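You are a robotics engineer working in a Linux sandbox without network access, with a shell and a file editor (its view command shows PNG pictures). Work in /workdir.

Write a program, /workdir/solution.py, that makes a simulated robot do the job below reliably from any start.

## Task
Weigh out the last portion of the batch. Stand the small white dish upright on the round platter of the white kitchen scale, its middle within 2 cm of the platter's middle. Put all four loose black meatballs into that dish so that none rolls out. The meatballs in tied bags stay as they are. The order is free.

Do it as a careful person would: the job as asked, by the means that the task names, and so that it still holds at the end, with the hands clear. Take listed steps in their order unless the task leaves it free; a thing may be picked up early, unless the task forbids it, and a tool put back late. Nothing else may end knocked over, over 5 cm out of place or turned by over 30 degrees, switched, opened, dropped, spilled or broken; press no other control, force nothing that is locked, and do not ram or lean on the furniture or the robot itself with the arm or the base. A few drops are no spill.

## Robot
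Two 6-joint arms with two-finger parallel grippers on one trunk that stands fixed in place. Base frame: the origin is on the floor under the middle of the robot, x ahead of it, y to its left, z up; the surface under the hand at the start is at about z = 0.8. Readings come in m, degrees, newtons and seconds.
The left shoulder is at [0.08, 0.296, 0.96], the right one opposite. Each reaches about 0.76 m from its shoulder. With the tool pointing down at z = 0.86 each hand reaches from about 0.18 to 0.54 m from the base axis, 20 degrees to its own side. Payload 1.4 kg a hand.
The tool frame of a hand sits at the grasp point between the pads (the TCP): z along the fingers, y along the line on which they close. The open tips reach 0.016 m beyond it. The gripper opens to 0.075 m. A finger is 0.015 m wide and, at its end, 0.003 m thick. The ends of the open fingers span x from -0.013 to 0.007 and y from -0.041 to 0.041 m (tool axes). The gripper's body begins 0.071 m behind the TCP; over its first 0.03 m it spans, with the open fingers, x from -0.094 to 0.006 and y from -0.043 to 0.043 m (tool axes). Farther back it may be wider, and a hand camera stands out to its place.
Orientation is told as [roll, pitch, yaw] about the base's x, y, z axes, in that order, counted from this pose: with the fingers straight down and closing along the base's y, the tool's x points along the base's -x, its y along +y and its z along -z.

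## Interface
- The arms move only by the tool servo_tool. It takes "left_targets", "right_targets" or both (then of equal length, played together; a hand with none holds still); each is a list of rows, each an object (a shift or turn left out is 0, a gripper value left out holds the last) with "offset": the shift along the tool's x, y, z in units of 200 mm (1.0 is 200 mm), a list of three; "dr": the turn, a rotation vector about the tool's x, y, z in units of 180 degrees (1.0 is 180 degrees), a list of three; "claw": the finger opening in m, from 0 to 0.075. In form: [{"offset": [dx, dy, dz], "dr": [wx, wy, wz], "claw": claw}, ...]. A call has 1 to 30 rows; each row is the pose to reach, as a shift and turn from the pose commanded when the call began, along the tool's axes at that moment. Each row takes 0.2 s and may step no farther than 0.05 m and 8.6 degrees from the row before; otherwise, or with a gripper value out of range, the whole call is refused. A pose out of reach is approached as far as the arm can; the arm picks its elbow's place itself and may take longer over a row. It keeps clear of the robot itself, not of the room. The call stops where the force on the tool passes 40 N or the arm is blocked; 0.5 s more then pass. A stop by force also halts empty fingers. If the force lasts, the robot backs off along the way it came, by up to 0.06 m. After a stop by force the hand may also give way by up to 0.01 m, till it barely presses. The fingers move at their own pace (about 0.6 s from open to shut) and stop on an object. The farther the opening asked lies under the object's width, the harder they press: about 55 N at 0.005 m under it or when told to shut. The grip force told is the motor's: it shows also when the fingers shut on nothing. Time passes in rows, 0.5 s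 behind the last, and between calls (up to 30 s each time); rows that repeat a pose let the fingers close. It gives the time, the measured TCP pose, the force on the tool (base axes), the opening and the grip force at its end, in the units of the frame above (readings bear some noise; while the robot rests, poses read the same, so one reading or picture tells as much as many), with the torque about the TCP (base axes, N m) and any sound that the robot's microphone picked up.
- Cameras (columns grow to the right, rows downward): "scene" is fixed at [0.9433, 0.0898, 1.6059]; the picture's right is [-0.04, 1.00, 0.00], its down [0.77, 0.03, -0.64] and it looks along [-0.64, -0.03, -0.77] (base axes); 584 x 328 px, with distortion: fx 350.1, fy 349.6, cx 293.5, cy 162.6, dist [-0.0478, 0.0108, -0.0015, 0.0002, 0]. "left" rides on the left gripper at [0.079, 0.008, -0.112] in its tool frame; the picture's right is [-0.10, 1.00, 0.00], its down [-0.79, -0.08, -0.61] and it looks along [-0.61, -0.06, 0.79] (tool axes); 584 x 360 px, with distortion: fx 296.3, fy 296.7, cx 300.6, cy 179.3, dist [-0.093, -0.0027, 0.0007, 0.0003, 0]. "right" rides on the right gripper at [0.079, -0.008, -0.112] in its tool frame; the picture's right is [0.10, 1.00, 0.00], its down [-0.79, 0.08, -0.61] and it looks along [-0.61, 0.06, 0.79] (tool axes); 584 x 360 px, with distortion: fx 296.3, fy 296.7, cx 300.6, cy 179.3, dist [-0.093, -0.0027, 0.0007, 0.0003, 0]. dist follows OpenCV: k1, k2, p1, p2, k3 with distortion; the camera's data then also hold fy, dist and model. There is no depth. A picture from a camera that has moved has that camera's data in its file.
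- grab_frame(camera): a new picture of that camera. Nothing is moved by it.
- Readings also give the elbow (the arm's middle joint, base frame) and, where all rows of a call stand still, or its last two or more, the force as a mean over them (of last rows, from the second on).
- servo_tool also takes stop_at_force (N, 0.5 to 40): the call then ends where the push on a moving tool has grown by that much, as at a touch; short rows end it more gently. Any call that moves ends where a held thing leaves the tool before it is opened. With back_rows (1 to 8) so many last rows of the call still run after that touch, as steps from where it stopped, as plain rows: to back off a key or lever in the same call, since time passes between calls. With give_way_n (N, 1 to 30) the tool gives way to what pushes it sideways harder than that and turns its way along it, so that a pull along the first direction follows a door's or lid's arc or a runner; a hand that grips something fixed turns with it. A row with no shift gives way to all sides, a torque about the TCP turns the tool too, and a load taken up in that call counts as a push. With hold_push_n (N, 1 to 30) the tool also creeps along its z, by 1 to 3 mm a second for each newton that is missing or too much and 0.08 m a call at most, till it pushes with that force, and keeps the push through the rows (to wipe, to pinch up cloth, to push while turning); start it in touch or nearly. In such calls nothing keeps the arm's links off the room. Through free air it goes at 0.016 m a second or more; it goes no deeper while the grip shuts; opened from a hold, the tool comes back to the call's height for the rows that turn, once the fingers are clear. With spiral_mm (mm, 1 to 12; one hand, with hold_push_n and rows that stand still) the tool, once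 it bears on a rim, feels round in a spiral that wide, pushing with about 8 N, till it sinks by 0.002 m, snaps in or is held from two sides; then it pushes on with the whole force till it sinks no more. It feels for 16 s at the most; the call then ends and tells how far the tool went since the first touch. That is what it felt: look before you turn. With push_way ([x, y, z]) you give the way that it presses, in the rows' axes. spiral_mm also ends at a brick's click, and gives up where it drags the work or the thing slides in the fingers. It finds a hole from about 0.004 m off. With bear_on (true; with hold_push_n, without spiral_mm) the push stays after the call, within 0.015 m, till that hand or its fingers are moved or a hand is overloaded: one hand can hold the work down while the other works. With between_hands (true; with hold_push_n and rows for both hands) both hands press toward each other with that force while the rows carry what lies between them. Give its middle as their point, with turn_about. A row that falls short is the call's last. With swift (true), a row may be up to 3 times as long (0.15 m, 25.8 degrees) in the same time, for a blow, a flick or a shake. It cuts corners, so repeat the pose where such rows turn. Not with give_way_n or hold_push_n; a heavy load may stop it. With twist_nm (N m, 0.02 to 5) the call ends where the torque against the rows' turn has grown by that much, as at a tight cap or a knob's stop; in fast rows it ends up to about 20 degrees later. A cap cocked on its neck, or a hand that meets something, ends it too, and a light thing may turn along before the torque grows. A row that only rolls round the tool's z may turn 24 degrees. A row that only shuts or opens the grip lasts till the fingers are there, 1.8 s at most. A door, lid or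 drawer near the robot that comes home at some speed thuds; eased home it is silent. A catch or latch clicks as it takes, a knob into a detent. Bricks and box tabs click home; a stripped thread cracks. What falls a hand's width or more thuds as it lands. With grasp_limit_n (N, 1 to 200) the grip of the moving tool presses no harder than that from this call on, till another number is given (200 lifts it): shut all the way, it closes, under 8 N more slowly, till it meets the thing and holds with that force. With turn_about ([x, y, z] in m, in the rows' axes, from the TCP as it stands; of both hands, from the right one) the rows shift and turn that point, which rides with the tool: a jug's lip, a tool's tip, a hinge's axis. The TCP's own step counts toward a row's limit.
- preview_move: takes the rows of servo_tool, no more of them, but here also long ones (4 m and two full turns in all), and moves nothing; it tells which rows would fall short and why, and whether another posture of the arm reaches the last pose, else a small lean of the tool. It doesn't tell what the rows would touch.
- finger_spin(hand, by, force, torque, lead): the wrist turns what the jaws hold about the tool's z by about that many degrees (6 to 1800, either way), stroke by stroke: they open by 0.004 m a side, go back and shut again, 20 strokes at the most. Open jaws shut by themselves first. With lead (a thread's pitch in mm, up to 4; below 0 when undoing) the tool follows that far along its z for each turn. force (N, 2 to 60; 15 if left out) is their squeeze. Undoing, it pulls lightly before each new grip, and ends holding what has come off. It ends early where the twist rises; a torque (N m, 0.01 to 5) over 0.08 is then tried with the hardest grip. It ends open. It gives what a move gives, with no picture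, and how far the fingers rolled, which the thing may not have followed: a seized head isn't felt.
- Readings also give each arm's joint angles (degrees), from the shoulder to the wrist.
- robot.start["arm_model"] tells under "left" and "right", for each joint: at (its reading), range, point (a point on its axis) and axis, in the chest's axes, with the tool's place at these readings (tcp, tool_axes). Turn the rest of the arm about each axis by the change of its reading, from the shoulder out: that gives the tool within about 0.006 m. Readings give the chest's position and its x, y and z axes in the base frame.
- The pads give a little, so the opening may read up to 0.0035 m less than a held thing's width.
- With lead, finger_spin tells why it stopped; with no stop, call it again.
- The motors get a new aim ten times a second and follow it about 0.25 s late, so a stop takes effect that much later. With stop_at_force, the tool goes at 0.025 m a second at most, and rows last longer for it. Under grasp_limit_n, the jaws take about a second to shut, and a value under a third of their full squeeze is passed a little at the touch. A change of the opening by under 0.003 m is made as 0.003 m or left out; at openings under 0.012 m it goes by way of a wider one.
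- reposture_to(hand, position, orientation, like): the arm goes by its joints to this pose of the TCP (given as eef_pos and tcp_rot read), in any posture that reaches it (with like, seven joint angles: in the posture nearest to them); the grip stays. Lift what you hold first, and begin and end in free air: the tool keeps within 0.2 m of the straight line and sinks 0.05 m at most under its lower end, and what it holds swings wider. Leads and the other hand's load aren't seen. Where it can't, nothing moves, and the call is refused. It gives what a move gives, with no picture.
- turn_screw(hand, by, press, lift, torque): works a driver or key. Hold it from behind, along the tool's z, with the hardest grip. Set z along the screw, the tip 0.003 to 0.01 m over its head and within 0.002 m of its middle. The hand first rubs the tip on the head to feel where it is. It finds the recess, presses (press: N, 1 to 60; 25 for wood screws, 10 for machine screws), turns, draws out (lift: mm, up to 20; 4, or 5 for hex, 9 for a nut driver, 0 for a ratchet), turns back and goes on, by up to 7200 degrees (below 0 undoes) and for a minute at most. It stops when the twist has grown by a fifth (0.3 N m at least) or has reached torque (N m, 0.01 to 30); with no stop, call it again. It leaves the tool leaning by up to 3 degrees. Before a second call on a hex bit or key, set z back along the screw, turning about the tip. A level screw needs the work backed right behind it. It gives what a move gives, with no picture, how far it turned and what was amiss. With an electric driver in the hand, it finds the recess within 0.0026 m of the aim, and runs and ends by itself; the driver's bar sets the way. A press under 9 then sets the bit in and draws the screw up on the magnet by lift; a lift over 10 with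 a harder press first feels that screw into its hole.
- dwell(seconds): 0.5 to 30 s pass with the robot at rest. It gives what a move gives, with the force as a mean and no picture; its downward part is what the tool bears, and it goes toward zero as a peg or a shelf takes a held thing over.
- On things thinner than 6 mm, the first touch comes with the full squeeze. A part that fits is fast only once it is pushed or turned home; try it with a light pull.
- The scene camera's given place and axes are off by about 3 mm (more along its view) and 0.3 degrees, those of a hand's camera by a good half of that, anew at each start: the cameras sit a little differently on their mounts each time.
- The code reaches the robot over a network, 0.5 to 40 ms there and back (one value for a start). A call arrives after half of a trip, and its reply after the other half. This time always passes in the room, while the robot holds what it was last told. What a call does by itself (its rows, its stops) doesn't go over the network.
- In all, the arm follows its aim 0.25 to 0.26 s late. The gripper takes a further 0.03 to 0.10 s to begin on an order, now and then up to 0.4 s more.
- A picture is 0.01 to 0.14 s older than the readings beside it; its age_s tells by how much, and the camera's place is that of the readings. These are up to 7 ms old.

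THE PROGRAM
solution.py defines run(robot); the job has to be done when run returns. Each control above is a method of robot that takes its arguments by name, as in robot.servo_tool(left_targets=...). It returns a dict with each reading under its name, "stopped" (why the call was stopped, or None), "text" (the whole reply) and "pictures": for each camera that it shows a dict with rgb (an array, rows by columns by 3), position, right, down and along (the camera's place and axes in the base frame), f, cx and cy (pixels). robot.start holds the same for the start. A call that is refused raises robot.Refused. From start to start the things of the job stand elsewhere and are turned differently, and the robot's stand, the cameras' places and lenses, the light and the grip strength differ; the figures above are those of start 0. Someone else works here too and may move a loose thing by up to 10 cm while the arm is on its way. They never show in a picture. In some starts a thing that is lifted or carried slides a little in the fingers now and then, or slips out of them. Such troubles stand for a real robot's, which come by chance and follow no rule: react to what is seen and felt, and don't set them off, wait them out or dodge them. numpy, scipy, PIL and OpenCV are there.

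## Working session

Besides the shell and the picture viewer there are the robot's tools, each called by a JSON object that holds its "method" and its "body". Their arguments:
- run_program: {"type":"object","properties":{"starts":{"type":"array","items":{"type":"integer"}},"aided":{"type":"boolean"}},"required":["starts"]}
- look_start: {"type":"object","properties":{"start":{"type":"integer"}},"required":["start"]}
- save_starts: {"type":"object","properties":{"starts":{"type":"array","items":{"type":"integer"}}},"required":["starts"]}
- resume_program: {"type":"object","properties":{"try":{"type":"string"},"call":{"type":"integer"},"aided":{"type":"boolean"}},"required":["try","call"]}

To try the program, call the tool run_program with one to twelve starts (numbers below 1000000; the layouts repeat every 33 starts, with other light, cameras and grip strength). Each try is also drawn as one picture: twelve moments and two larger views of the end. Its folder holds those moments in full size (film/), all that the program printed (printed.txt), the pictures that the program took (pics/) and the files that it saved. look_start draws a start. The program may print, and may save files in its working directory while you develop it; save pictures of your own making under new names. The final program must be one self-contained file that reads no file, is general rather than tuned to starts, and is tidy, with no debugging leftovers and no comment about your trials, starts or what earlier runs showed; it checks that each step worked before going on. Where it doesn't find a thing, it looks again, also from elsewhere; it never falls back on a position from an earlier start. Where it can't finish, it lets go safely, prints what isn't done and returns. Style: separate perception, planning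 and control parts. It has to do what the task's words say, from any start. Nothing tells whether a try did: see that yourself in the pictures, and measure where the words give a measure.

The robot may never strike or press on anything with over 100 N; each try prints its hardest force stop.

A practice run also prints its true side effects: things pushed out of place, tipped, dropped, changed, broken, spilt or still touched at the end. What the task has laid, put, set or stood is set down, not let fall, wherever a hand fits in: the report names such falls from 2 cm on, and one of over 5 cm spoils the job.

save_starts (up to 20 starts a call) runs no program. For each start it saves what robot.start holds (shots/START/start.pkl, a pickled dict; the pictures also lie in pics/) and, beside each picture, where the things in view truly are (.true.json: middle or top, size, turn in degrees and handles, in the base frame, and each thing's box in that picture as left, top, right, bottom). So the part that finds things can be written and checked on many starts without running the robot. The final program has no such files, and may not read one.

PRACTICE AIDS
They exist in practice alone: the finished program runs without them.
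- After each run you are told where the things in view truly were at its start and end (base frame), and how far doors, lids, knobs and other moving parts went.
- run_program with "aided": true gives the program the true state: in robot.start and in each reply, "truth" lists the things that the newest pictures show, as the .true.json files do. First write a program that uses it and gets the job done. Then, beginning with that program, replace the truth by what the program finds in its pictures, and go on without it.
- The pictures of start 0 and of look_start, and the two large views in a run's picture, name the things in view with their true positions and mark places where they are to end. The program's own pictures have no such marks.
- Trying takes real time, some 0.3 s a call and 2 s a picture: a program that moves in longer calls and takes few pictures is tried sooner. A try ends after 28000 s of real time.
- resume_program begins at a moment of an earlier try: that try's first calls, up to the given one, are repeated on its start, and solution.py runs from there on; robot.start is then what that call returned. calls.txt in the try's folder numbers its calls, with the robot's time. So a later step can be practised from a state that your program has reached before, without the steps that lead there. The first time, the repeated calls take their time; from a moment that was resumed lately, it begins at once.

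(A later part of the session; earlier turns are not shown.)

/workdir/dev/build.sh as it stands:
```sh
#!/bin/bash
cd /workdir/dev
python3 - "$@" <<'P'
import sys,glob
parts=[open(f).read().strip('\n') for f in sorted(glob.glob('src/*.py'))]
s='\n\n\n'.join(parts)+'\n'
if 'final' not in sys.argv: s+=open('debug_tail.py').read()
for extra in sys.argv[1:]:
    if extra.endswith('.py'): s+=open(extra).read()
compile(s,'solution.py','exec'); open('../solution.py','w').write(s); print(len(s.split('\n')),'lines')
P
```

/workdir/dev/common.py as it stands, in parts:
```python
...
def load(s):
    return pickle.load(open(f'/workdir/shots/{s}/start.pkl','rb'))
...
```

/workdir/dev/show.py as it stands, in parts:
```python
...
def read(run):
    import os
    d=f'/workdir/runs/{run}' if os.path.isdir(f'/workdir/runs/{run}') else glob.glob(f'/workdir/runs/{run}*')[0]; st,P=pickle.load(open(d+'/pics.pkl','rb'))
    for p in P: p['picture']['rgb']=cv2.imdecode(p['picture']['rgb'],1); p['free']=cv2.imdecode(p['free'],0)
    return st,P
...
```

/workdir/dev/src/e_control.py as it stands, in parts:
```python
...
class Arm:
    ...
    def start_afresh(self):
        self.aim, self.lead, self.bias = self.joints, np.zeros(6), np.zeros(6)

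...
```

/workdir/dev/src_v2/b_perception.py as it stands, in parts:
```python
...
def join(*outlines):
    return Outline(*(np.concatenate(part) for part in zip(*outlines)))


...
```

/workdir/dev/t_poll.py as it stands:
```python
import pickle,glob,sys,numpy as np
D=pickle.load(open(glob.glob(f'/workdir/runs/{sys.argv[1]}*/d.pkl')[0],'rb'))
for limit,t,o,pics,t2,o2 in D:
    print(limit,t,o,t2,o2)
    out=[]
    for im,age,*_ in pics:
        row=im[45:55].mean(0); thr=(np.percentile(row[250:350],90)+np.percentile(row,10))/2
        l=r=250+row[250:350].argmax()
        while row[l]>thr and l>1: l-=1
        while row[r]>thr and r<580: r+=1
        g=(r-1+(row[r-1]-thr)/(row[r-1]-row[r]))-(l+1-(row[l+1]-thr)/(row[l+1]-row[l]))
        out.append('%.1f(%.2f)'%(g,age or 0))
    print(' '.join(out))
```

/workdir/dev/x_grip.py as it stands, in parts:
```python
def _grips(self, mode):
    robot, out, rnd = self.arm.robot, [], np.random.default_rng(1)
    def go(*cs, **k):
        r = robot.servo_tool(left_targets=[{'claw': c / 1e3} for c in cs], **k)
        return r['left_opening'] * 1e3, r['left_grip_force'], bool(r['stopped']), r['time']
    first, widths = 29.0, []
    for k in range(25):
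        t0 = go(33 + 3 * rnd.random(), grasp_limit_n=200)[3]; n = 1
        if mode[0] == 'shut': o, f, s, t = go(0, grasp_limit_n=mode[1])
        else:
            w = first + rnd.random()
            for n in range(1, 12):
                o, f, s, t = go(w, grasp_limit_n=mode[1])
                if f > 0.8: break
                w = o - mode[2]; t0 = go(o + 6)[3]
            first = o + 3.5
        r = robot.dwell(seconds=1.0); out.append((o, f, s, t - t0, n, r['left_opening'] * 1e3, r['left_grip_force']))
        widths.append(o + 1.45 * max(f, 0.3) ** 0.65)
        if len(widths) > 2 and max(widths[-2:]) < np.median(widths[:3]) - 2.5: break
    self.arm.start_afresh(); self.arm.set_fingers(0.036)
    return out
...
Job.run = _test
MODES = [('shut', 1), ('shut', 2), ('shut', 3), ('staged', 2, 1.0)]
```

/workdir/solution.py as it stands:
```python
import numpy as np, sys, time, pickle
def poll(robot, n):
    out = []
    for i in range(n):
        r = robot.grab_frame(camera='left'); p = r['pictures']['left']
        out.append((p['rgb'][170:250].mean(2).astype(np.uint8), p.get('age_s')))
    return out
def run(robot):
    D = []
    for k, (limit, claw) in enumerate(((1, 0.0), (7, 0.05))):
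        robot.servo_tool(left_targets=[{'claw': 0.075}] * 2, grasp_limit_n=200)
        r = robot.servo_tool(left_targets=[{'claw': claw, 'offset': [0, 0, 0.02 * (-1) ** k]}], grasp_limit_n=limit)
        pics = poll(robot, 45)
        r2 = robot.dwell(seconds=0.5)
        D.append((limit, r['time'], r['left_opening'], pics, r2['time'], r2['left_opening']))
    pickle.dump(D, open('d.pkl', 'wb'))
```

```bash
cd /workdir && python3 dev/t_poll.py 043; head -8 runs/043*/calls.txt
```

```text
1 1.7 0.065 4.6 0.0229
27.1(0.02) 32.0(0.03) 45.7(0.04) 35.5(0.04) 23.6(0.05) 35.7(0.03) 37.2(0.04) 39.6(0.05) 26.3(0.02) 33.2(0.03) 36.1(0.04) 30.4(0.05) 25.2(0.02) 26.9(0.02) 26.3(0.03) 32.0(0.04) 24.3(0.05) 25.1(0.02) 31.8(0.02) 23.5(0.03) 21.0(0.04) 19.7(0.05) 276.8(0.02) 269.0(0.02) 286.3(0.02) 273.0(0.04) 282.2(0.05) 279.8(0.02) 277.9(0.03) 200.3(0.03) 197.2(0.05) 231.6(0.02) 237.2(0.03) 90.7(0.04) 89.9(0.04) 89.9(0.03) 89.9(0.03) 90.6(0.04) 91.9(0.05) 92.4(0.02) 92.5(0.04) 92.4(0.04) 93.8(0.05) 95.6(0.02) 95.7(0.03)
7 6.7 0.066 9.6 0.051
43.6(0.04) 33.2(0.02) 23.0(0.03) 42.3(0.04) 20.2(0.05) 32.0(0.02) 24.2(0.03) 34.5(0.04) 33.3(0.04) 32.0(0.02) 34.5(0.03) 25.4(0.04) 33.2(0.02) 31.7(0.03) 39.2(0.03) 25.6(0.04) 26.1(0.04) 30.0(0.02) 31.2(0.03) 34.5(0.03) 28.8(0.04) 291.7(0.04) 301.8(0.02) 274.1(0.04) 80.4(0.04) 265.4(0.05) 263.7(0.02) 80.3(0.04) 80.4(0.04) 80.4(0.05) 80.1(0.02) 80.4(0.03) 80.2(0.05) 80.4(0.02) 80.4(0.03) 261.4(0.04) 80.4(0.05) 267.2(0.03) 262.4(0.04) 80.4(0.05) 261.7(0.02) 264.5(0.03) 80.4(0.04) 80.4(0.05) 261.5(0.02)
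1 0.9 s servo_tool
2 1.7 s servo_tool
3 1.7 s grab_frame
4 1.8 s grab_frame
5 1.8 s grab_frame
6 1.9 s grab_frame
7 1.9 s grab_frame
8 1.9 s grab_frame
```

```bash
cd /workdir && python3 - <<'E'
import pickle,glob,numpy as np,cv2
D=pickle.load(open(glob.glob('runs/043*/d.pkl')[0],'rb'))
ims=[np.repeat(np.array([im[68:78].mean(0) for im,_ in pics]),6,0) for _,_,_,pics,_,_ in D]
im=np.vstack([D[0][3][0][0]]+ims)
cv2.imwrite('view/a.png',cv2.resize((255*(im/255.)**0.6).astype(np.uint8)[:,100:500],None,fx=3,fy=1.3,interpolation=cv2.INTER_CUBIC))
E
```

```text
(no output)
```

View /workdir/view/a.png

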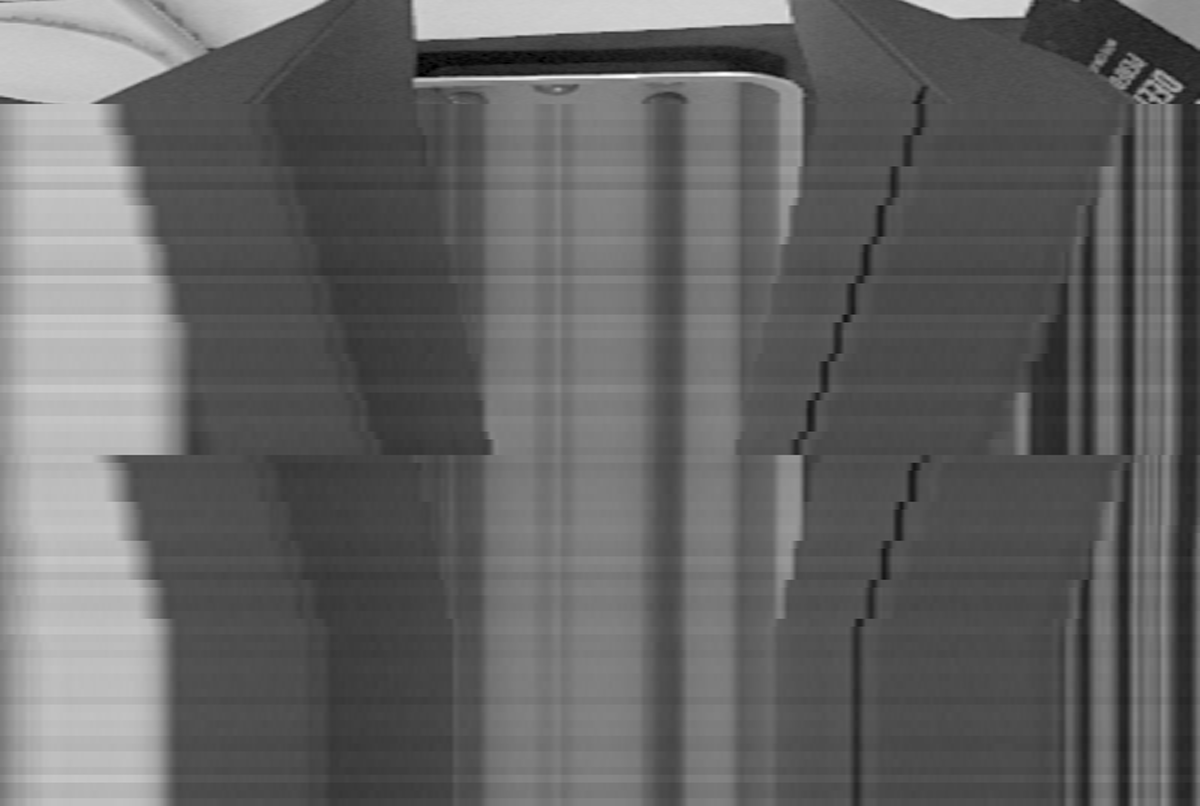

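```bash
cd /workdir && python3 - <<'E'
import pickle,glob,numpy as np,cv2
D=pickle.load(open(glob.glob('runs/043*/d.pkl')[0],'rb'))
for limit,t,o,pics,t2,o2 in D:
    xs=[]
    for im,age in pics:
        row=im[68:78].mean(0); row=row-cv2.GaussianBlur(row[None],(0,0),3)[0]
        c=int(round(xs[-1])) if xs else 407
        seg=row[c-10:c+4]; i=seg.argmin()+c-10; a,b,d=row[i-1:i+2]; xs.append(i+0.5*(a-d)/(a-2*b+d))
    xs=np.array(xs); print(o,o2,np.round(xs,1).tolist())
E
```

```text
0.065 0.0229 [406.7, 406.6, 406.6, 405.5, 402.4, 402.1, 402.1, 402.0, 397.5, 397.3, 397.3, 397.3, 395.9, 393.2, 393.0, 393.0, 393.0, 391.1, 388.3, 388.1, 388.1, 388.1, 386.5, 383.7, 383.6, 383.7, 383.7, 381.4, 378.9, 378.7, 378.8, 378.7, 376.9, 374.5, 374.5, 374.5, 374.5, 372.0, 369.7, 369.5, 369.6, 369.5, 367.2, 365.0, 365.0]
0.066 0.051 [408.0, 404.4, 403.6, 403.6, 403.5, 403.6, 400.0, 399.2, 399.0, 399.0, 399.1, 395.2, 394.3, 394.3, 394.3, 394.3, 390.7, 389.9, 389.9, 389.9, 389.9, 386.0, 385.0, 385.0, 385.0, 385.0, 385.1, 385.0, 385.0, 385.1, 385.1, 385.1, 385.0, 385.1, 385.1, 385.0, 385.0, 385.1, 385.0, 385.1, 385.0, 385.0, 385.1, 385.0, 385.0]
```

```bash
cd /workdir/dev && python3 - <<'E'
import glob,pickle,numpy as np
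for L in (1,2):
  J,U,I=[],[],[]
  for f in sorted(glob.glob('/workdir/runs/042*/grips.pkl')):
    for mode,g in pickle.load(open(f,'rb')):
        if mode!=('shut',L): continue
        for x in g:
            if x[0]-x[5]>0.25 and x[1]<3: J.append((x[1],round(x[0]-x[5],1),round(x[3],1)))
            elif x[1]>=4: I.append((x[1],round(x[0]-x[5],1),x[6],round(x[3],1)))
            else: U.append(x[1])
  print(L,'later jump',sorted(J)); print('high',sorted(I)); print('stable',sorted(U))
E
```

```text
1 later jump [(0.2, 0.7, 1.3), (0.4, 3.9, 1.3), (0.4, 4.0, 1.4), (0.6, 4.0, 1.3), (0.6, 4.5, 1.3), (0.8, 3.8, 1.3), (0.8, 4.7, 1.5), (0.9, 8.2, 1.4), (1.0, 0.4, 1.5), (1.1, 3.4, 1.1), (2.1, 0.3, 1.7)]
high [(4.5, 0.4, 3.0, 1.3), (4.9, -0.4, 4.9, 2.0), (5.0, 0.4, 3.5, 1.1), (5.1, 0.4, 3.9, 1.2), (6.0, 0.1, 4.2, 1.7), (6.0, 0.2, 5.5, 1.9), (6.1, 0.4, 3.2, 1.3), (6.5, 0.6, 4.3, 1.1), (6.7, 0.7, 4.0, 1.1), (7.4, 0.7, 3.9, 1.1), (8.1, 2.2, 2.3, 1.6), (9.1, 0.8, 3.5, 1.3), (9.8, 2.4, 3.5, 1.0), (9.9, 1.5, 3.9, 1.1), (10.1, 1.3, 3.2, 1.1), (10.2, 1.1, 3.4, 1.3), (10.6, 0.8, 4.8, 1.7), (11.3, 1.6, 4.1, 1.7), (13.9, 2.7, 5.5, 1.6)]
stable [0.3, 0.4, 0.5, 0.5, 0.6, 0.6, 0.7, 0.7, 0.7, 0.8, 0.8, 0.8, 0.8, 0.8, 0.9, 0.9, 0.9, 0.9, 1.0, 1.0, 1.0, 1.0, 1.0, 1.0, 1.1, 1.1, 1.1, 1.1, 1.2, 1.2, 1.2, 1.2, 1.2, 1.3, 1.3, 1.4, 1.4, 1.4, 1.4, 1.4, 1.4, 1.4, 1.4, 1.5, 1.5, 1.6, 1.6, 1.6, 1.6, 1.6, 1.6, 1.7, 1.7, 1.8, 1.8, 1.9, 1.9, 2.0, 2.0, 2.1, 2.4, 2.5, 2.7, 2.7, 2.9, 3.4, 3.5, 3.6, 3.7, 3.9]
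2 later jump [(0.8, 3.5, 1.3)]
high [(4.0, 0.0, 3.8, 1.3), (4.0, 0.2, 2.5, 1.2), (4.2, 0.3, 3.8, 1.2), (4.3, 0.0, 5.2, 1.3), (4.4, 0.0, 4.5, 1.3), (4.4, 0.0, 5.1, 1.3), (4.5, -0.2, 5.0, 1.5), (4.7, 0.0, 5.4, 1.3), (4.9, 0.1, 4.0, 1.4), (4.9, 0.1, 4.7, 1.4), (4.9, 0.3, 3.1, 1.1), (5.0, 0.0, 4.5, 1.7), (5.0, 0.0, 5.2, 1.4), (5.1, 0.0, 5.2, 1.4), (5.1, 0.0, 5.4, 1.3), (5.3, 0.4, 2.2, 1.1), (5.4, 0.4, 3.7, 1.1), (5.5, 0.0, 5.9, 1.9), (5.6, 0.2, 4.3, 1.5), (5.7, 0.0, 5.7, 1.3), (5.7, 0.3, 3.3, 1.1), (5.9, 0.3, 4.9, 1.3), (6.1, 0.2, 5.1, 1.4), (6.3, 0.3, 4.6, 1.1), (6.9, 0.8, 2.5, 0.9), (7.0, 0.7, 3.0, 0.9), (7.1, 0.0, 4.6, 2.0), (7.1, 0.8, 2.5, 1.0), (7.2, 0.7, 4.8, 1.2), (8.5, 1.1, 4.3, 1.0), (8.8, 6.7, 15.4, 1.9), (8.9, 1.2, 4.2, 1.4), (9.0, 0.5, 5.7, 1.6), (9.1, 0.7, 3.6, 1.0), (9.7, 0.8, 5.9, 1.4), (9.8, 0.7, 3.7, 1.1), (10.1, 1.0, 5.4, 1.3), (10.8, 2.3, 3.3, 0.8)]
stable [1.1, 1.1, 1.2, 1.2, 1.2, 1.2, 1.3, 1.3, 1.4, 1.5, 1.5, 1.5, 1.6, 1.6, 1.6, 1.7, 1.7, 1.8, 1.8, 1.8, 1.8, 1.9, 1.9, 1.9, 1.9, 1.9, 1.9, 2.1, 2.1, 2.2, 2.4, 2.4, 2.4, 2.6, 2.6, 2.7, 2.8, 2.9, 3.0, 3.4, 3.4, 3.5, 3.6, 3.7, 3.8, 3.9]
```

```bash
cd /workdir/dev && python3 - <<'E'
s=open('x_grip.py').read()
a=s.index("    first, widths"); b=s.index("    self.arm.start_afresh()")
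s=s[:a]+'''    widths = []
    for k in range(60):
        t0 = go(36 + 3 * rnd.random())[3]; tries = []
        for n in range(8):
            o, f, s, t = go(0, grasp_limit_n=1); tries.append((o, f, s, t - t0))
            if mode[1] <= f <= mode[2]: break
            t0 = go(o + 5)[3]
        r = robot.dwell(seconds=3.0); out.append((o, f, s, 0, tries, r['left_opening'] * 1e3, r['left_grip_force']))
        widths.append(out[-1][5] + 1.45 * max(out[-1][6], 0.3) ** 0.65)
        if len(widths) > 2 and max(widths[-2:]) < np.median(widths[:3]) - 3: break
'''+s[b:]
s=s[:s.index('MODES = [(')]+"MODES = [('retry', 1.2, 4.0)]\n"
open('x_grip.py','w').write(s)
E
cat > t_grip2.py <<'E'
import glob,pickle,sys,numpy as np
N=[];ALL=[]
for f in sorted(glob.glob(f'/workdir/runs/{sys.argv[1]}*/grips.pkl')):
    for mode,g in pickle.load(open(f,'rb')):
        w=np.array([x[5]+1.45*max(x[6],.3)**.65 for x in g]); n=[len(x[4]) for x in g]; N+=n; ALL+=g
        print(f.split('/')[-2][4:],len(g),'w %.1f..%.1f'%(np.median(w[:3]),np.median(w[-3:])),'tries',np.bincount(n)[1:],'F end %.1f %.1f %.1f'%tuple(np.percentile([x[6] for x in g],[0,50,100])),'moved',[(round(x[0],1),x[1],round(x[5],1),x[6]) for x in g if abs(x[0]-x[5])>1])
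        for i in range(1,len(g)):
            if w[i]<np.median(w[max(i-3,0):i])-1.6: print('     drop at',i,[' '.join('%.1f/%.1f(%.1f)'%(t[0],t[1],t[3]) for t in x[4])+' > %.1f/%.1f'%x[5:] for x in g[i-1:i+1]])
print(len(N),np.bincount(N))
for k in range(3):
    F=np.array([x[4][k][1] for x in ALL if len(x[4])>k]); print('attempt',k,len(F),'light %.2f ok %.2f high %.2f'%((F<1.2).mean(),((F>=1.2)&(F<=4)).mean(),(F>4).mean()))
E
./build.sh x_grip.py
```

```text
1433 lines
```

{"method": "run_program", "body": {"starts": [5,14,15,16,17], "aided": true}}

```text
start 5: the program ran to its end; ended at 1448 s after 865 calls; force stops 0; side effects: meatball broken; meatball broken; picture: runs/044_start5/film.png
truly, at the start (base frame, m): dip dish middle [0.467, 0.264, 0.815], turned -18.0 degrees; scale platter middle [0.515, -0.03, 0.834], turned -90.0 degrees; black meatball middle [0.596, 0.22, 0.814], turned -14.0 degrees; black meatball middle [0.625, 0.165, 0.814], turned -173.0 degrees; black meatball middle [0.589, 0.279, 0.814], turned 145.0 degrees; black meatball middle [0.638, 0.276, 0.815], turned -56.0 degrees; light key middle [0.399, -0.086, 0.828], slid to -0.0 (shut 0.0, open 0.001); tare key middle [0.399, -0.064, 0.828], slid to -0.0 (shut 0.0, open 0.001); power key middle [0.399, -0.042, 0.828], slid to -0.0 (shut 0.0, open 0.001); zip bag of flour middle [0.593, -0.48, 0.828], turned -76.0 degrees; zip bag of flour middle [0.601, -0.486, 0.82], turned -83.0 degrees; zip bag of flour middle [0.609, -0.492, 0.812], turned -93.0 degrees; kitchen scale middle [0.48, -0.03, 0.816], turned -90.0 degrees; zip bag of flour middle [0.617, -0.496, 0.804], turned -86.0 degrees; tied meatball bag middle [0.712, -0.217, 0.839], turned -90.0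 degrees; pack of plastic bags middle [0.719, -0.363, 0.811], turned -92.0 degrees
truly, at the end (base frame, m): dip dish middle [0.467, 0.264, 0.815], turned -18.0 degrees; scale platter middle [0.515, -0.03, 0.834], turned -90.0 degrees; black meatball middle [0.599, 0.221, 0.814], turned -10.0 degrees; black meatball middle [0.626, 0.162, 0.814], turned -159.0 degrees; black meatball middle [0.584, 0.275, 0.814], turned 146.0 degrees; black meatball middle [0.633, 0.276, 0.814], turned -49.0 degrees; power key middle [0.399, -0.042, 0.828], slid to -0.0 (shut 0.0, open 0.001); tare key middle [0.399, -0.064, 0.828], slid to -0.0 (shut 0.0, open 0.001); kitchen scale middle [0.48, -0.03, 0.816], turned -90.0 degrees; light key middle [0.399, -0.086, 0.828], slid to -0.0 (shut 0.0, open 0.001); zip bag of flour middle [0.593, -0.48, 0.828], turned -76.0 degrees; zip bag of flour middle [0.601, -0.486, 0.82], turned -83.0 degrees; zip bag of flour middle [0.609, -0.492, 0.812], turned -93.0 degrees; zip bag of flour middle [0.617, -0.496, 0.804], turned -86.0 degrees; steel tray middle [0.705, 0.228, 0.824], turned -93.0 degrees
truly, parts that move: light key slides from 0 (shut) to 1 (open) mm: -0 at the start, -0 to -0 on the way, -0 at the end; tare key slides from 0 (shut) to 1 (open) mm: -0 at the start, -0 to -0 on the way, -0 at the end; power key slides from 0 (shut) to 1 (open) mm: -0 at the start, -0 to -0 on the way, -0 at the end

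start 14: the program ran to its end; ended at 1345 s after 872 calls; force stops 0; side effects: meatball broken; meatball broken; meatball broken; picture: runs/044_start14/film.png
truly, at the start (base frame, m): dip dish middle [0.383, 0.105, 0.815], turned 90.0 degrees; scale platter middle [0.465, -0.03, 0.834], turned -90.0 degrees; black meatball middle [0.546, 0.22, 0.814], turned -14.0 degrees; black meatball middle [0.575, 0.165, 0.814], turned -173.0 degrees; black meatball middle [0.539, 0.279, 0.814], turned 145.0 degrees; black meatball middle [0.588, 0.276, 0.815], turned -56.0 degrees; light key middle [0.349, -0.086, 0.828], slid to -0.0 (shut 0.0, open 0.001); zip bag of flour middle [0.543, -0.48, 0.828], turned -76.0 degrees; tare key middle [0.349, -0.064, 0.828], slid to -0.0 (shut 0.0, open 0.001); zip bag of flour middle [0.551, -0.486, 0.82], turned -83.0 degrees; zip bag of flour middle [0.559, -0.492, 0.812], turned -93.0 degrees; power key middle [0.349, -0.042, 0.828], slid to -0.0 (shut 0.0, open 0.001); zip bag of flour middle [0.567, -0.496, 0.804], turned -86.0 degrees; kitchen scale middle [0.43, -0.03, 0.816], turned -90.0 degrees; tied meatball bag middle [0.662, -0.217, 0.839], turned -90.0 degrees; pack of plastic bags middle [0.669, -0.363, 0.811], turned -92.0 degrees
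truly, at the end (base frame, m): dip dish middle [0.383, 0.105, 0.815], turned 90.0 degrees; scale platter middle [0.465, -0.03, 0.834], turned -90.0 degrees; black meatball middle [0.554, 0.216, 0.814], turned -19.0 degrees; black meatball middle [0.574, 0.164, 0.814], turned -170.0 degrees; black meatball middle [0.538, 0.278, 0.814], turned 145.0 degrees; black meatball middle [0.588, 0.272, 0.814], turned -58.0 degrees; power key middle [0.349, -0.042, 0.828], slid to -0.0 (shut 0.0, open 0.001); kitchen scale middle [0.43, -0.03, 0.816], turned -90.0 degrees; tare key middle [0.349, -0.064, 0.828], slid to -0.0 (shut 0.0, open 0.001); light key middle [0.349, -0.086, 0.828], slid to -0.0 (shut 0.0, open 0.001); zip bag of flour middle [0.543, -0.48, 0.828], turned -76.0 degrees; zip bag of flour middle [0.551, -0.486, 0.82], turned -83.0 degrees; zip bag of flour middle [0.559, -0.492, 0.812], turned -93.0 degrees; steel tray middle [0.659, 0.23, 0.824], turned -93.0 degrees; zip bag of flour middle [0.567, -0.496, 0.804], turned -86.0 degrees; pack of plastic bags middle [0.669, -0.363, 0.811], turned -92.0 degrees
truly, parts that move: light key slides from 0 (shut) to 1 (open) mm: -0 at the start, -0 to -0 on the way, -0 at the end; tare key slides from 0 (shut) to 1 (open) mm: -0 at the start, -0 to -0 on the way, -0 at the end; power key slides from 0 (shut) to 1 (open) mm: -0 at the start, -0 to -0 on the way, -0 at the end

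start 15: the program ran to its end; ended at 1749 s after 1080 calls; force stops 0; side effects: meatball broken; meatball broken; meatball broken; picture: runs/044_start15/film.png
truly, at the start (base frame, m): dip dish middle [0.322, 0.118, 0.815], turned -98.0 degrees; scale platter middle [0.515, -0.08, 0.834], turned -90.0 degrees; black meatball middle [0.596, 0.17, 0.814], turned -14.0 degrees; black meatball middle [0.625, 0.115, 0.814], turned -173.0 degrees; black meatball middle [0.589, 0.229, 0.814], turned 145.0 degrees; black meatball middle [0.638, 0.226, 0.815], turned -56.0 degrees; light key middle [0.399, -0.136, 0.828], slid to -0.0 (shut 0.0, open 0.001); tare key middle [0.399, -0.114, 0.828], slid to -0.0 (shut 0.0, open 0.001); power key middle [0.399, -0.092, 0.828], slid to -0.0 (shut 0.0, open 0.001); kitchen scale middle [0.48, -0.08, 0.816], turned -90.0 degrees; zip bag of flour middle [0.593, -0.53, 0.828], turned -76.0 degrees; zip bag of flour middle [0.601, -0.536, 0.82], turned -83.0 degrees; tied meatball bag middle [0.712, -0.267, 0.839], turned -90.0 degrees; zip bag of flour middle [0.609, -0.542, 0.812], turned -93.0 degrees; zip bag of flour middle [0.617, -0.546, 0.804], turned -86.0 degrees; pack of plastic bags middle [0.719, -0.413, 0.811], turned -92.0 degrees
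truly, at the end (base frame, m): dip dish middle [0.322, 0.118, 0.815], turned -98.0 degrees; scale platter middle [0.515, -0.08, 0.834], turned -90.0 degrees; black meatball middle [0.606, 0.164, 0.814], turned -11.0 degrees; black meatball middle [0.622, 0.102, 0.814], turned -158.0 degrees; black meatball middle [0.592, 0.232, 0.814], turned 154.0 degrees; black meatball middle [0.625, 0.224, 0.814], turned -48.0 degrees; power key middle [0.399, -0.092, 0.828], slid to -0.0 (shut 0.0, open 0.001); kitchen scale middle [0.48, -0.08, 0.816], turned -90.0 degrees; tare key middle [0.399, -0.114, 0.828], slid to -0.0 (shut 0.0, open 0.001); light key middle [0.399, -0.136, 0.828], slid to -0.0 (shut 0.0, open 0.001); zip bag of flour middle [0.593, -0.53, 0.828], turned -76.0 degrees; steel tray middle [0.709, 0.175, 0.824], turned -90.0 degrees; zip bag of flour middle [0.601, -0.536, 0.82], turned -83.0 degrees; zip bag of flour middle [0.609, -0.542, 0.812], turned -93.0 degrees; zip bag of flour middle [0.617, -0.546, 0.804], turned -86.0 degrees
truly, parts that move: light key slides from 0 (shut) to 1 (open) mm: -0 at the start, -0 to -0 on the way, -0 at the end; tare key slides from 0 (shut) to 1 (open) mm: -0 at the start, -0 to -0 on the way, -0 at the end; power key slides from 0 (shut) to 1 (open) mm: -0 at the start, -0 to -0 on the way, -0 at the end

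start 16: the program ran to its end; ended at 1731 s after 1064 calls; force stops 0; side effects: meatball broken; picture: runs/044_start16/film.png
truly, at the start (base frame, m): dip dish middle [0.426, 0.128, 0.815], turned -103.0 degrees; scale platter middle [0.465, -0.08, 0.834], turned -90.0 degrees; black meatball middle [0.546, 0.17, 0.814], turned -14.0 degrees; black meatball middle [0.575, 0.115, 0.814], turned -173.0 degrees; black meatball middle [0.539, 0.229, 0.814], turned 145.0 degrees; black meatball middle [0.588, 0.226, 0.815], turned -56.0 degrees; light key middle [0.349, -0.136, 0.828], slid to -0.0 (shut 0.0, open 0.001); tare key middle [0.349, -0.114, 0.828], slid to -0.0 (shut 0.0, open 0.001); power key middle [0.349, -0.092, 0.828], slid to -0.0 (shut 0.0, open 0.001); kitchen scale middle [0.43, -0.08, 0.816], turned -90.0 degrees; tied meatball bag middle [0.662, -0.267, 0.839], turned -90.0 degrees; zip bag of flour middle [0.543, -0.53, 0.828], turned -76.0 degrees; zip bag of flour middle [0.551, -0.536, 0.82], turned -83.0 degrees; zip bag of flour middle [0.559, -0.542, 0.812], turned -93.0 degrees; pack of plastic bags middle [0.669, -0.413, 0.811], turned -92.0 degrees; zip bag of flour middle [0.567, -0.546, 0.804], turned -86.0 degrees
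truly, at the end (base frame, m): dip dish middle [0.426, 0.128, 0.815], turned -103.0 degrees; scale platter middle [0.465, -0.08, 0.834], turned -90.0 degrees; black meatball middle [0.555, 0.166, 0.814], turned -26.0 degrees; black meatball middle [0.575, 0.115, 0.814], turned -171.0 degrees; black meatball middle [0.539, 0.229, 0.814], turned 150.0 degrees; black meatball middle [0.587, 0.225, 0.814], turned -53.0 degrees; power key middle [0.349, -0.092, 0.828], slid to -0.0 (shut 0.0, open 0.001); kitchen scale middle [0.43, -0.08, 0.816], turned -90.0 degrees; light key middle [0.349, -0.136, 0.828], slid to -0.0 (shut 0.0, open 0.001); tare key middle [0.349, -0.114, 0.828], slid to -0.0 (shut 0.0, open 0.001); zip bag of flour middle [0.543, -0.53, 0.828], turned -76.0 degrees; zip bag of flour middle [0.551, -0.536, 0.82], turned -83.0 degrees; steel tray middle [0.659, 0.18, 0.824], turned -93.0 degrees; zip bag of flour middle [0.559, -0.542, 0.812], turned -93.0 degrees; zip bag of flour middle [0.567, -0.546, 0.804], turned -86.0 degrees; pack of plastic bags middle [0.669, -0.413, 0.811], turned -92.0 degrees
truly, parts that move: light key slides from 0 (shut) to 1 (open) mm: -0 at the start, -0 to -0 on the way, -0 at the end; tare key slides from 0 (shut) to 1 (open) mm: -0 at the start, -0 to -0 on the way, -0 at the end; power key slides from 0 (shut) to 1 (open) mm: -0 at the start, -0 to -0 on the way, -0 at the end

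start 17: the program ran to its end; ended at 1047 s after 675 calls; force stops 0; side effects: meatball broken; meatball broken; meatball broken; picture: runs/044_start17/film.png
truly, at the start (base frame, m): dip dish middle [0.39, 0.253, 0.815], turned -49.0 degrees; scale platter middle [0.465, -0.08, 0.834], turned -90.0 degrees; black meatball middle [0.546, 0.17, 0.814], turned -14.0 degrees; black meatball middle [0.575, 0.115, 0.814], turned -173.0 degrees; black meatball middle [0.539, 0.229, 0.814], turned 145.0 degrees; black meatball middle [0.588, 0.226, 0.815], turned -56.0 degrees; light key middle [0.349, -0.136, 0.828], slid to -0.0 (shut 0.0, open 0.001); tare key middle [0.349, -0.114, 0.828], slid to -0.0 (shut 0.0, open 0.001); power key middle [0.349, -0.092, 0.828], slid to -0.0 (shut 0.0, open 0.001); kitchen scale middle [0.43, -0.08, 0.816], turned -90.0 degrees; tied meatball bag middle [0.662, -0.267, 0.839], turned -90.0 degrees; zip bag of flour middle [0.543, -0.53, 0.828], turned -76.0 degrees; zip bag of flour middle [0.551, -0.536, 0.82], turned -83.0 degrees; zip bag of flour middle [0.559, -0.542, 0.812], turned -93.0 degrees; pack of plastic bags middle [0.669, -0.413, 0.811], turned -92.0 degrees; zip bag of flour middle [0.567, -0.546, 0.804], turned -86.0 degrees
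truly, at the end (base frame, m): dip dish middle [0.39, 0.253, 0.815], turned -49.0 degrees; scale platter middle [0.465, -0.08, 0.834], turned -90.0 degrees; black meatball middle [0.554, 0.176, 0.814], turned -17.0 degrees; black meatball middle [0.575, 0.119, 0.814], turned -162.0 degrees; black meatball middle [0.536, 0.227, 0.814], turned 174.0 degrees; black meatball middle [0.583, 0.233, 0.814], turned -55.0 degrees; power key middle [0.349, -0.092, 0.828], slid to -0.0 (shut 0.0, open 0.001); kitchen scale middle [0.43, -0.08, 0.816], turned -90.0 degrees; tare key middle [0.349, -0.114, 0.828], slid to -0.0 (shut 0.0, open 0.001); light key middle [0.349, -0.136, 0.828], slid to -0.0 (shut 0.0, open 0.001); zip bag of flour middle [0.543, -0.53, 0.828], turned -76.0 degrees; zip bag of flour middle [0.551, -0.536, 0.82], turned -83.0 degrees; steel tray middle [0.66, 0.186, 0.824], turned -95.0 degrees; zip bag of flour middle [0.559, -0.542, 0.812], turned -93.0 degrees; zip bag of flour middle [0.567, -0.546, 0.804], turned -86.0 degrees; pack of plastic bags middle [0.669, -0.413, 0.811], turned -92.0 degrees
truly, parts that move: light key slides from 0 (shut) to 1 (open) mm: -0 at the start, -0 to -0 on the way, -0 at the end; tare key slides from 0 (shut) to 1 (open) mm: -0 at the start, -0 to -0 on the way, -0 at the end; power key slides from 0 (shut) to 1 (open) mm: -0 at the start, -0 to -0 on the way, -0 at the end
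```

```bash
cd /workdir/dev && python3 t_grip2.py 044
```

```text
start14 21 w 27.7..23.4 tries [13  5  1  1  1] F end 0.7 3.1 4.1 moved []
     drop at 19 ['23.8/3.2(1.7) > 23.8/3.6', '22.1/14.5(2.0) 19.7/5.8(1.6) 21.1/1.3(0.9) > 21.1/2.1']
     drop at 20 ['22.1/14.5(2.0) 19.7/5.8(1.6) 21.1/1.3(0.9) > 21.1/2.1', '22.1/0.5(1.7) 20.2/5.0(1.0) 21.4/0.9(0.9) 18.5/15.0(1.5) 19.9/1.5(0.9) > 19.9/1.3']
start14 12 w 24.7..21.5 tries [3 2 2 2 1 2] F end 0.9 1.5 3.1 moved []
     drop at 10 ['16.6/13.5(2.7) 17.3/5.2(1.5) 19.7/0.9(0.9) 19.2/1.8(1.1) > 19.2/3.1', '20.2/0.7(2.0) 19.2/9.3(1.0) 18.5/5.9(1.0) 19.4/1.4(1.0) > 19.4/1.8']
start14 48 w 24.8..21.8 tries [15 18 11  3  1] F end 0.4 1.8 4.9 moved []
     drop at 23 ['23.0/1.3(1.8) > 23.0/1.7', '23.3/0.8(1.8) 21.6/5.5(0.9) 20.4/9.5(1.5) 21.6/1.4(1.0) > 21.6/1.0']
     drop at 24 ['23.3/0.8(1.8) 21.6/5.5(0.9) 20.4/9.5(1.5) 21.6/1.4(1.0) > 21.6/1.0', '22.8/1.0(1.9) 20.6/3.9(0.9) > 20.4/3.0']
     drop at 46 ['22.8/1.0(1.6) 20.4/2.6(1.0) > 20.4/2.6', '22.8/0.9(1.7) 19.2/15.6(1.5) 20.2/1.1(1.0) 17.8/4.5(1.5) 19.2/2.3(1.0) > 19.2/2.4']
start14 60 w 24.4..24.6 tries [18 13 13  8  4  2  2] F end 0.7 1.6 3.9 moved []
start15 60 w 25.4..24.4 tries [24 23  7  4  2] F end 0.6 1.6 3.8 moved []
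start15 60 w 24.9..22.6 tries [32 21  4  1  1  0  0  1] F end 0.2 1.8 4.2 moved []
     drop at 27 ['21.8/4.3(1.6) 23.1/2.5(0.7) > 23.1/1.7', '24.1/0.7(1.6) 23.8/7.4(1.1) 23.4/1.1(1.1) 20.8/5.5(1.4) 19.5/20.4(1.6) 21.1/1.1(0.9) 19.1/5.8(0.9) 20.1/1.7(1.0) > 20.1/2.4']
     drop at 28 ['24.1/0.7(1.6) 23.8/7.4(1.1) 23.4/1.1(1.1) 20.8/5.5(1.4) 19.5/20.4(1.6) 21.1/1.1(0.9) 19.1/5.8(0.9) 20.1/1.7(1.0) > 20.1/2.4', '21.5/1.2(1.7) > 21.5/1.6']
start15 27 w 28.6..24.9 tries [ 9 10  4  1  2  1] F end 1.0 1.9 4.0 moved []
start15 60 w 24.7..21.8 tries [21 24  8  4  2  1] F end 0.7 1.9 4.4 moved []
start16 40 w 28.9..25.5 tries [21 14  4  1] F end 0.2 1.8 4.7 moved [(28.7, 1.4, 19.8, 4.7)]
     drop at 38 ['25.7/3.6(1.3) > 25.7/3.0', '28.7/1.4(1.1) > 19.8/4.7']
     drop at 39 ['28.7/1.4(1.1) > 19.8/4.7', '24.4/0.2(1.5) 23.8/1.3(1.1) > 23.8/1.3']
start16 60 w 25.0..24.8 tries [26 17 11  4  2] F end 0.1 1.9 4.0 moved []
start16 60 w 26.1..25.5 tries [28 19 11  0  1  1] F end 0.5 1.9 3.8 moved []
start16 60 w 25.6..24.4 tries [29 26  4  0  1] F end 0.7 1.7 3.8 moved []
start17 18 w 23.0..19.2 tries [6 3 6 2 1] F end 0.7 1.9 14.3 moved [(22.0, 1.2, 14.0, 14.3)]
     drop at 1 ['23.2/1.3(1.7) > 23.2/1.1', '24.3/0.6(1.6) 23.5/0.6(1.1) 19.3/11.6(1.7) 21.3/1.0(0.9) 20.7/1.5(0.9) > 20.7/2.1']
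     drop at 16 ['18.9/6.2(2.3) 20.9/0.9(0.9) 22.0/1.2(0.9) > 14.0/14.3', '18.2/0.8(1.7) 16.6/1.6(1.2) > 16.5/1.7']
     drop at 17 ['18.2/0.8(1.7) 16.6/1.6(1.2) > 16.5/1.7', '16.9/1.4(2.1) > 16.9/2.1']
start17 13 w 24.1..19.7 tries [5 4 2 0 2] F end 0.7 1.8 4.0 moved []
     drop at 11 ['22.2/2.3(1.8) > 22.2/2.0', '18.0/9.8(2.2) 20.6/0.8(0.9) 16.6/14.0(1.4) 15.2/7.5(1.5) 16.7/3.2(1.0) > 16.7/3.0']
     drop at 12 ['18.0/9.8(2.2) 20.6/0.8(0.9) 16.6/14.0(1.4) 15.2/7.5(1.5) 16.7/3.2(1.0) > 16.7/3.0', '15.3/8.7(2.5) 16.6/3.0(0.9) > 16.7/2.4']
start17 19 w 27.4..24.0 tries [4 5 5 2 1 1 1] F end 0.7 1.8 4.1 moved []
     drop at 6 ['27.5/0.7(1.3) 25.1/2.5(0.9) > 25.0/2.1', '26.3/0.8(1.6) 19.9/6.9(1.9) 20.5/5.6(1.5) 21.6/2.8(0.9) > 21.6/2.6']
     drop at 7 ['26.3/0.8(1.6) 19.9/6.9(1.9) 20.5/5.6(1.5) 21.6/2.8(0.9) > 21.6/2.6', '22.1/6.5(1.5) 23.7/0.5(1.0) 22.9/1.3(1.1) > 23.0/1.6']
     drop at 18 ['22.2/5.0(1.5) 24.0/0.6(0.9) 23.0/9.7(0.9) 24.4/0.7(0.9) 23.6/0.8(1.1) 20.3/5.8(1.4) 22.3/1.4(0.9) > 22.3/1.3', '20.1/3.4(2.1) > 20.1/3.1']
start17 60 w 24.0..21.7 tries [24 23  4  4  4  0  1] F end 0.5 1.6 3.4 moved []
start5 60 w 23.8..21.8 tries [35 15  3  4  2  0  1] F end 0.7 1.8 3.9 moved []
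start5 29 w 29.3..26.0 tries [14  9  4  1  1] F end 0.7 1.7 3.1 moved []
start5 60 w 25.3..25.7 tries [31 20  6  3] F end 1.0 2.0 4.2 moved []
start5 29 w 25.2..22.0 tries [13 11  4  1] F end 0.8 1.8 2.9 moved []
856 [  0 371 282 114  46  29   8   5   1]
attempt 0 856 light 0.35 ok 0.43 high 0.21
attempt 1 485 light 0.22 ok 0.58 high 0.20
attempt 2 203 light 0.24 ok 0.56 high 0.20
```

```bash
cd /workdir/dev && python3 - <<'E'
import glob,pickle,numpy as np
rows=[]
for f in sorted(glob.glob('/workdir/runs/044*/grips.pkl')):
    for mode,g in pickle.load(open(f,'rb')):
        w=np.array([x[5]+1.45*max(x[6],.3)**.65 for x in g])
        for i,x in enumerate(g):
            W=np.median(w[max(i-4,0):i]) if i else w[0]
            for k in range(1,len(x[4])):
                s=x[4][k-1][0]+5; o,F,_,t=x[4][k]; rows.append((s-W,s-(o-F/3.0),t,F,W-(o-F/3)))
R=np.array(rows); print(len(R))
ts=np.round(R[:,2],1); tr=np.round(R[:,1]).astype(int)
print('travel\\t ',' '.join('%4.1f'%t for t in np.unique(ts)))
for a in range(tr.min(),tr.max()+1): print('%8d '%a,' '.join('%4s'%(((tr==a)&(ts==t)).sum() or '.') for t in np.unique(ts)))
print('gap to ball at start vs travel')
gp=np.round(R[:,0]*2)/2
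for a in np.unique(gp):
    m=gp==a
    if m.sum()>5: print('%5.1f n %3d'%(a,m.sum()),' '.join('%3s'%(((tr==b)&m).sum() or '.') for b in range(2,18)),' long %.2f'%(ts[m]>1.25).mean())
E
```

```text
841
travel\t   0.7  0.8  0.9  1.0  1.1  1.2  1.3  1.4  1.5  1.6  1.7  1.8  1.9
       1     .    .    .    1    .    .    .    .    .    .    .    .    .
       2     .    .    1    .    .    1    .    .    .    .    .    .    .
       3     1    .   48   11    1    1    1    .    .    1    .    .    .
       4     8    2  110   53    5    1    2    .    .    .    .    1    .
       5     4    .   39   21    2    2    1    .    .    .    .    .    .
       6     .    .   47   19   85   19    .    5    7    .    3    .    .
       7     .    .   21    8   65   10    3    2    1    .    .    .    .
       8     .    .   43   17   10    2    .    2    5    1    1    .    .
       9     .    .   50   33    2    2    .    6   11    2    1    .    .
      10     .    .    2    1    1    .    .   10    8    .    .    .    2
      11     .    .    .    .    .    1    .    .    3    .    .    .    .
      12     .    .    .    .    .    .    .    .    .    .    .    .    .
      13     .    .    .    .    .    .    .    1    2    2    1    .    .
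      14     .    .    .    .    .    .    .    2    3    .    .    .    1
gap to ball at start vs travel
 -0.5 n  10   .   3   3   1   1   .   .   .   .   1   .   1   .   .   .   .  long 0.20
 -0.0 n  14   1   1   5   2   2   .   1   2   .   .   .   .   .   .   .   .  long 0.29
  0.5 n  41   1   8  12   8   8   .   1   .   .   .   .   2   .   .   .   .  long 0.17
  1.0 n  41   .  12  16   6   4   1   .   2   .   .   .   .   .   .   .   .  long 0.10
  1.5 n  47   .  12  16  15   2   .   .   1   .   .   .   .   1   .   .   .  long 0.02
  2.0 n  78   .  18  38  14   3   1   .   2   1   1   .   .   .   .   .   .  long 0.06
  2.5 n  71   .   5  30  16   4  10   1   2   2   .   .   1   .   .   .   .  long 0.17
  3.0 n  85   .   1  32   1  20   7   8  11   3   .   .   1   1   .   .   .  long 0.13
  3.5 n 132   .   .  24   1  40  10  15  27  12   2   .   .   1   .   .   .  long 0.20
  4.0 n 181   .   .   2   1  59  42  34  35   5   .   .   1   2   .   .   .  long 0.07
  4.5 n 110   .   .   .   .  31  34  20  23   1   .   .   .   1   .   .   .  long 0.02
  5.0 n  15   .   .   .   .   8   5   1   1   .   .   .   .   .   .   .   .  long 0.07
```

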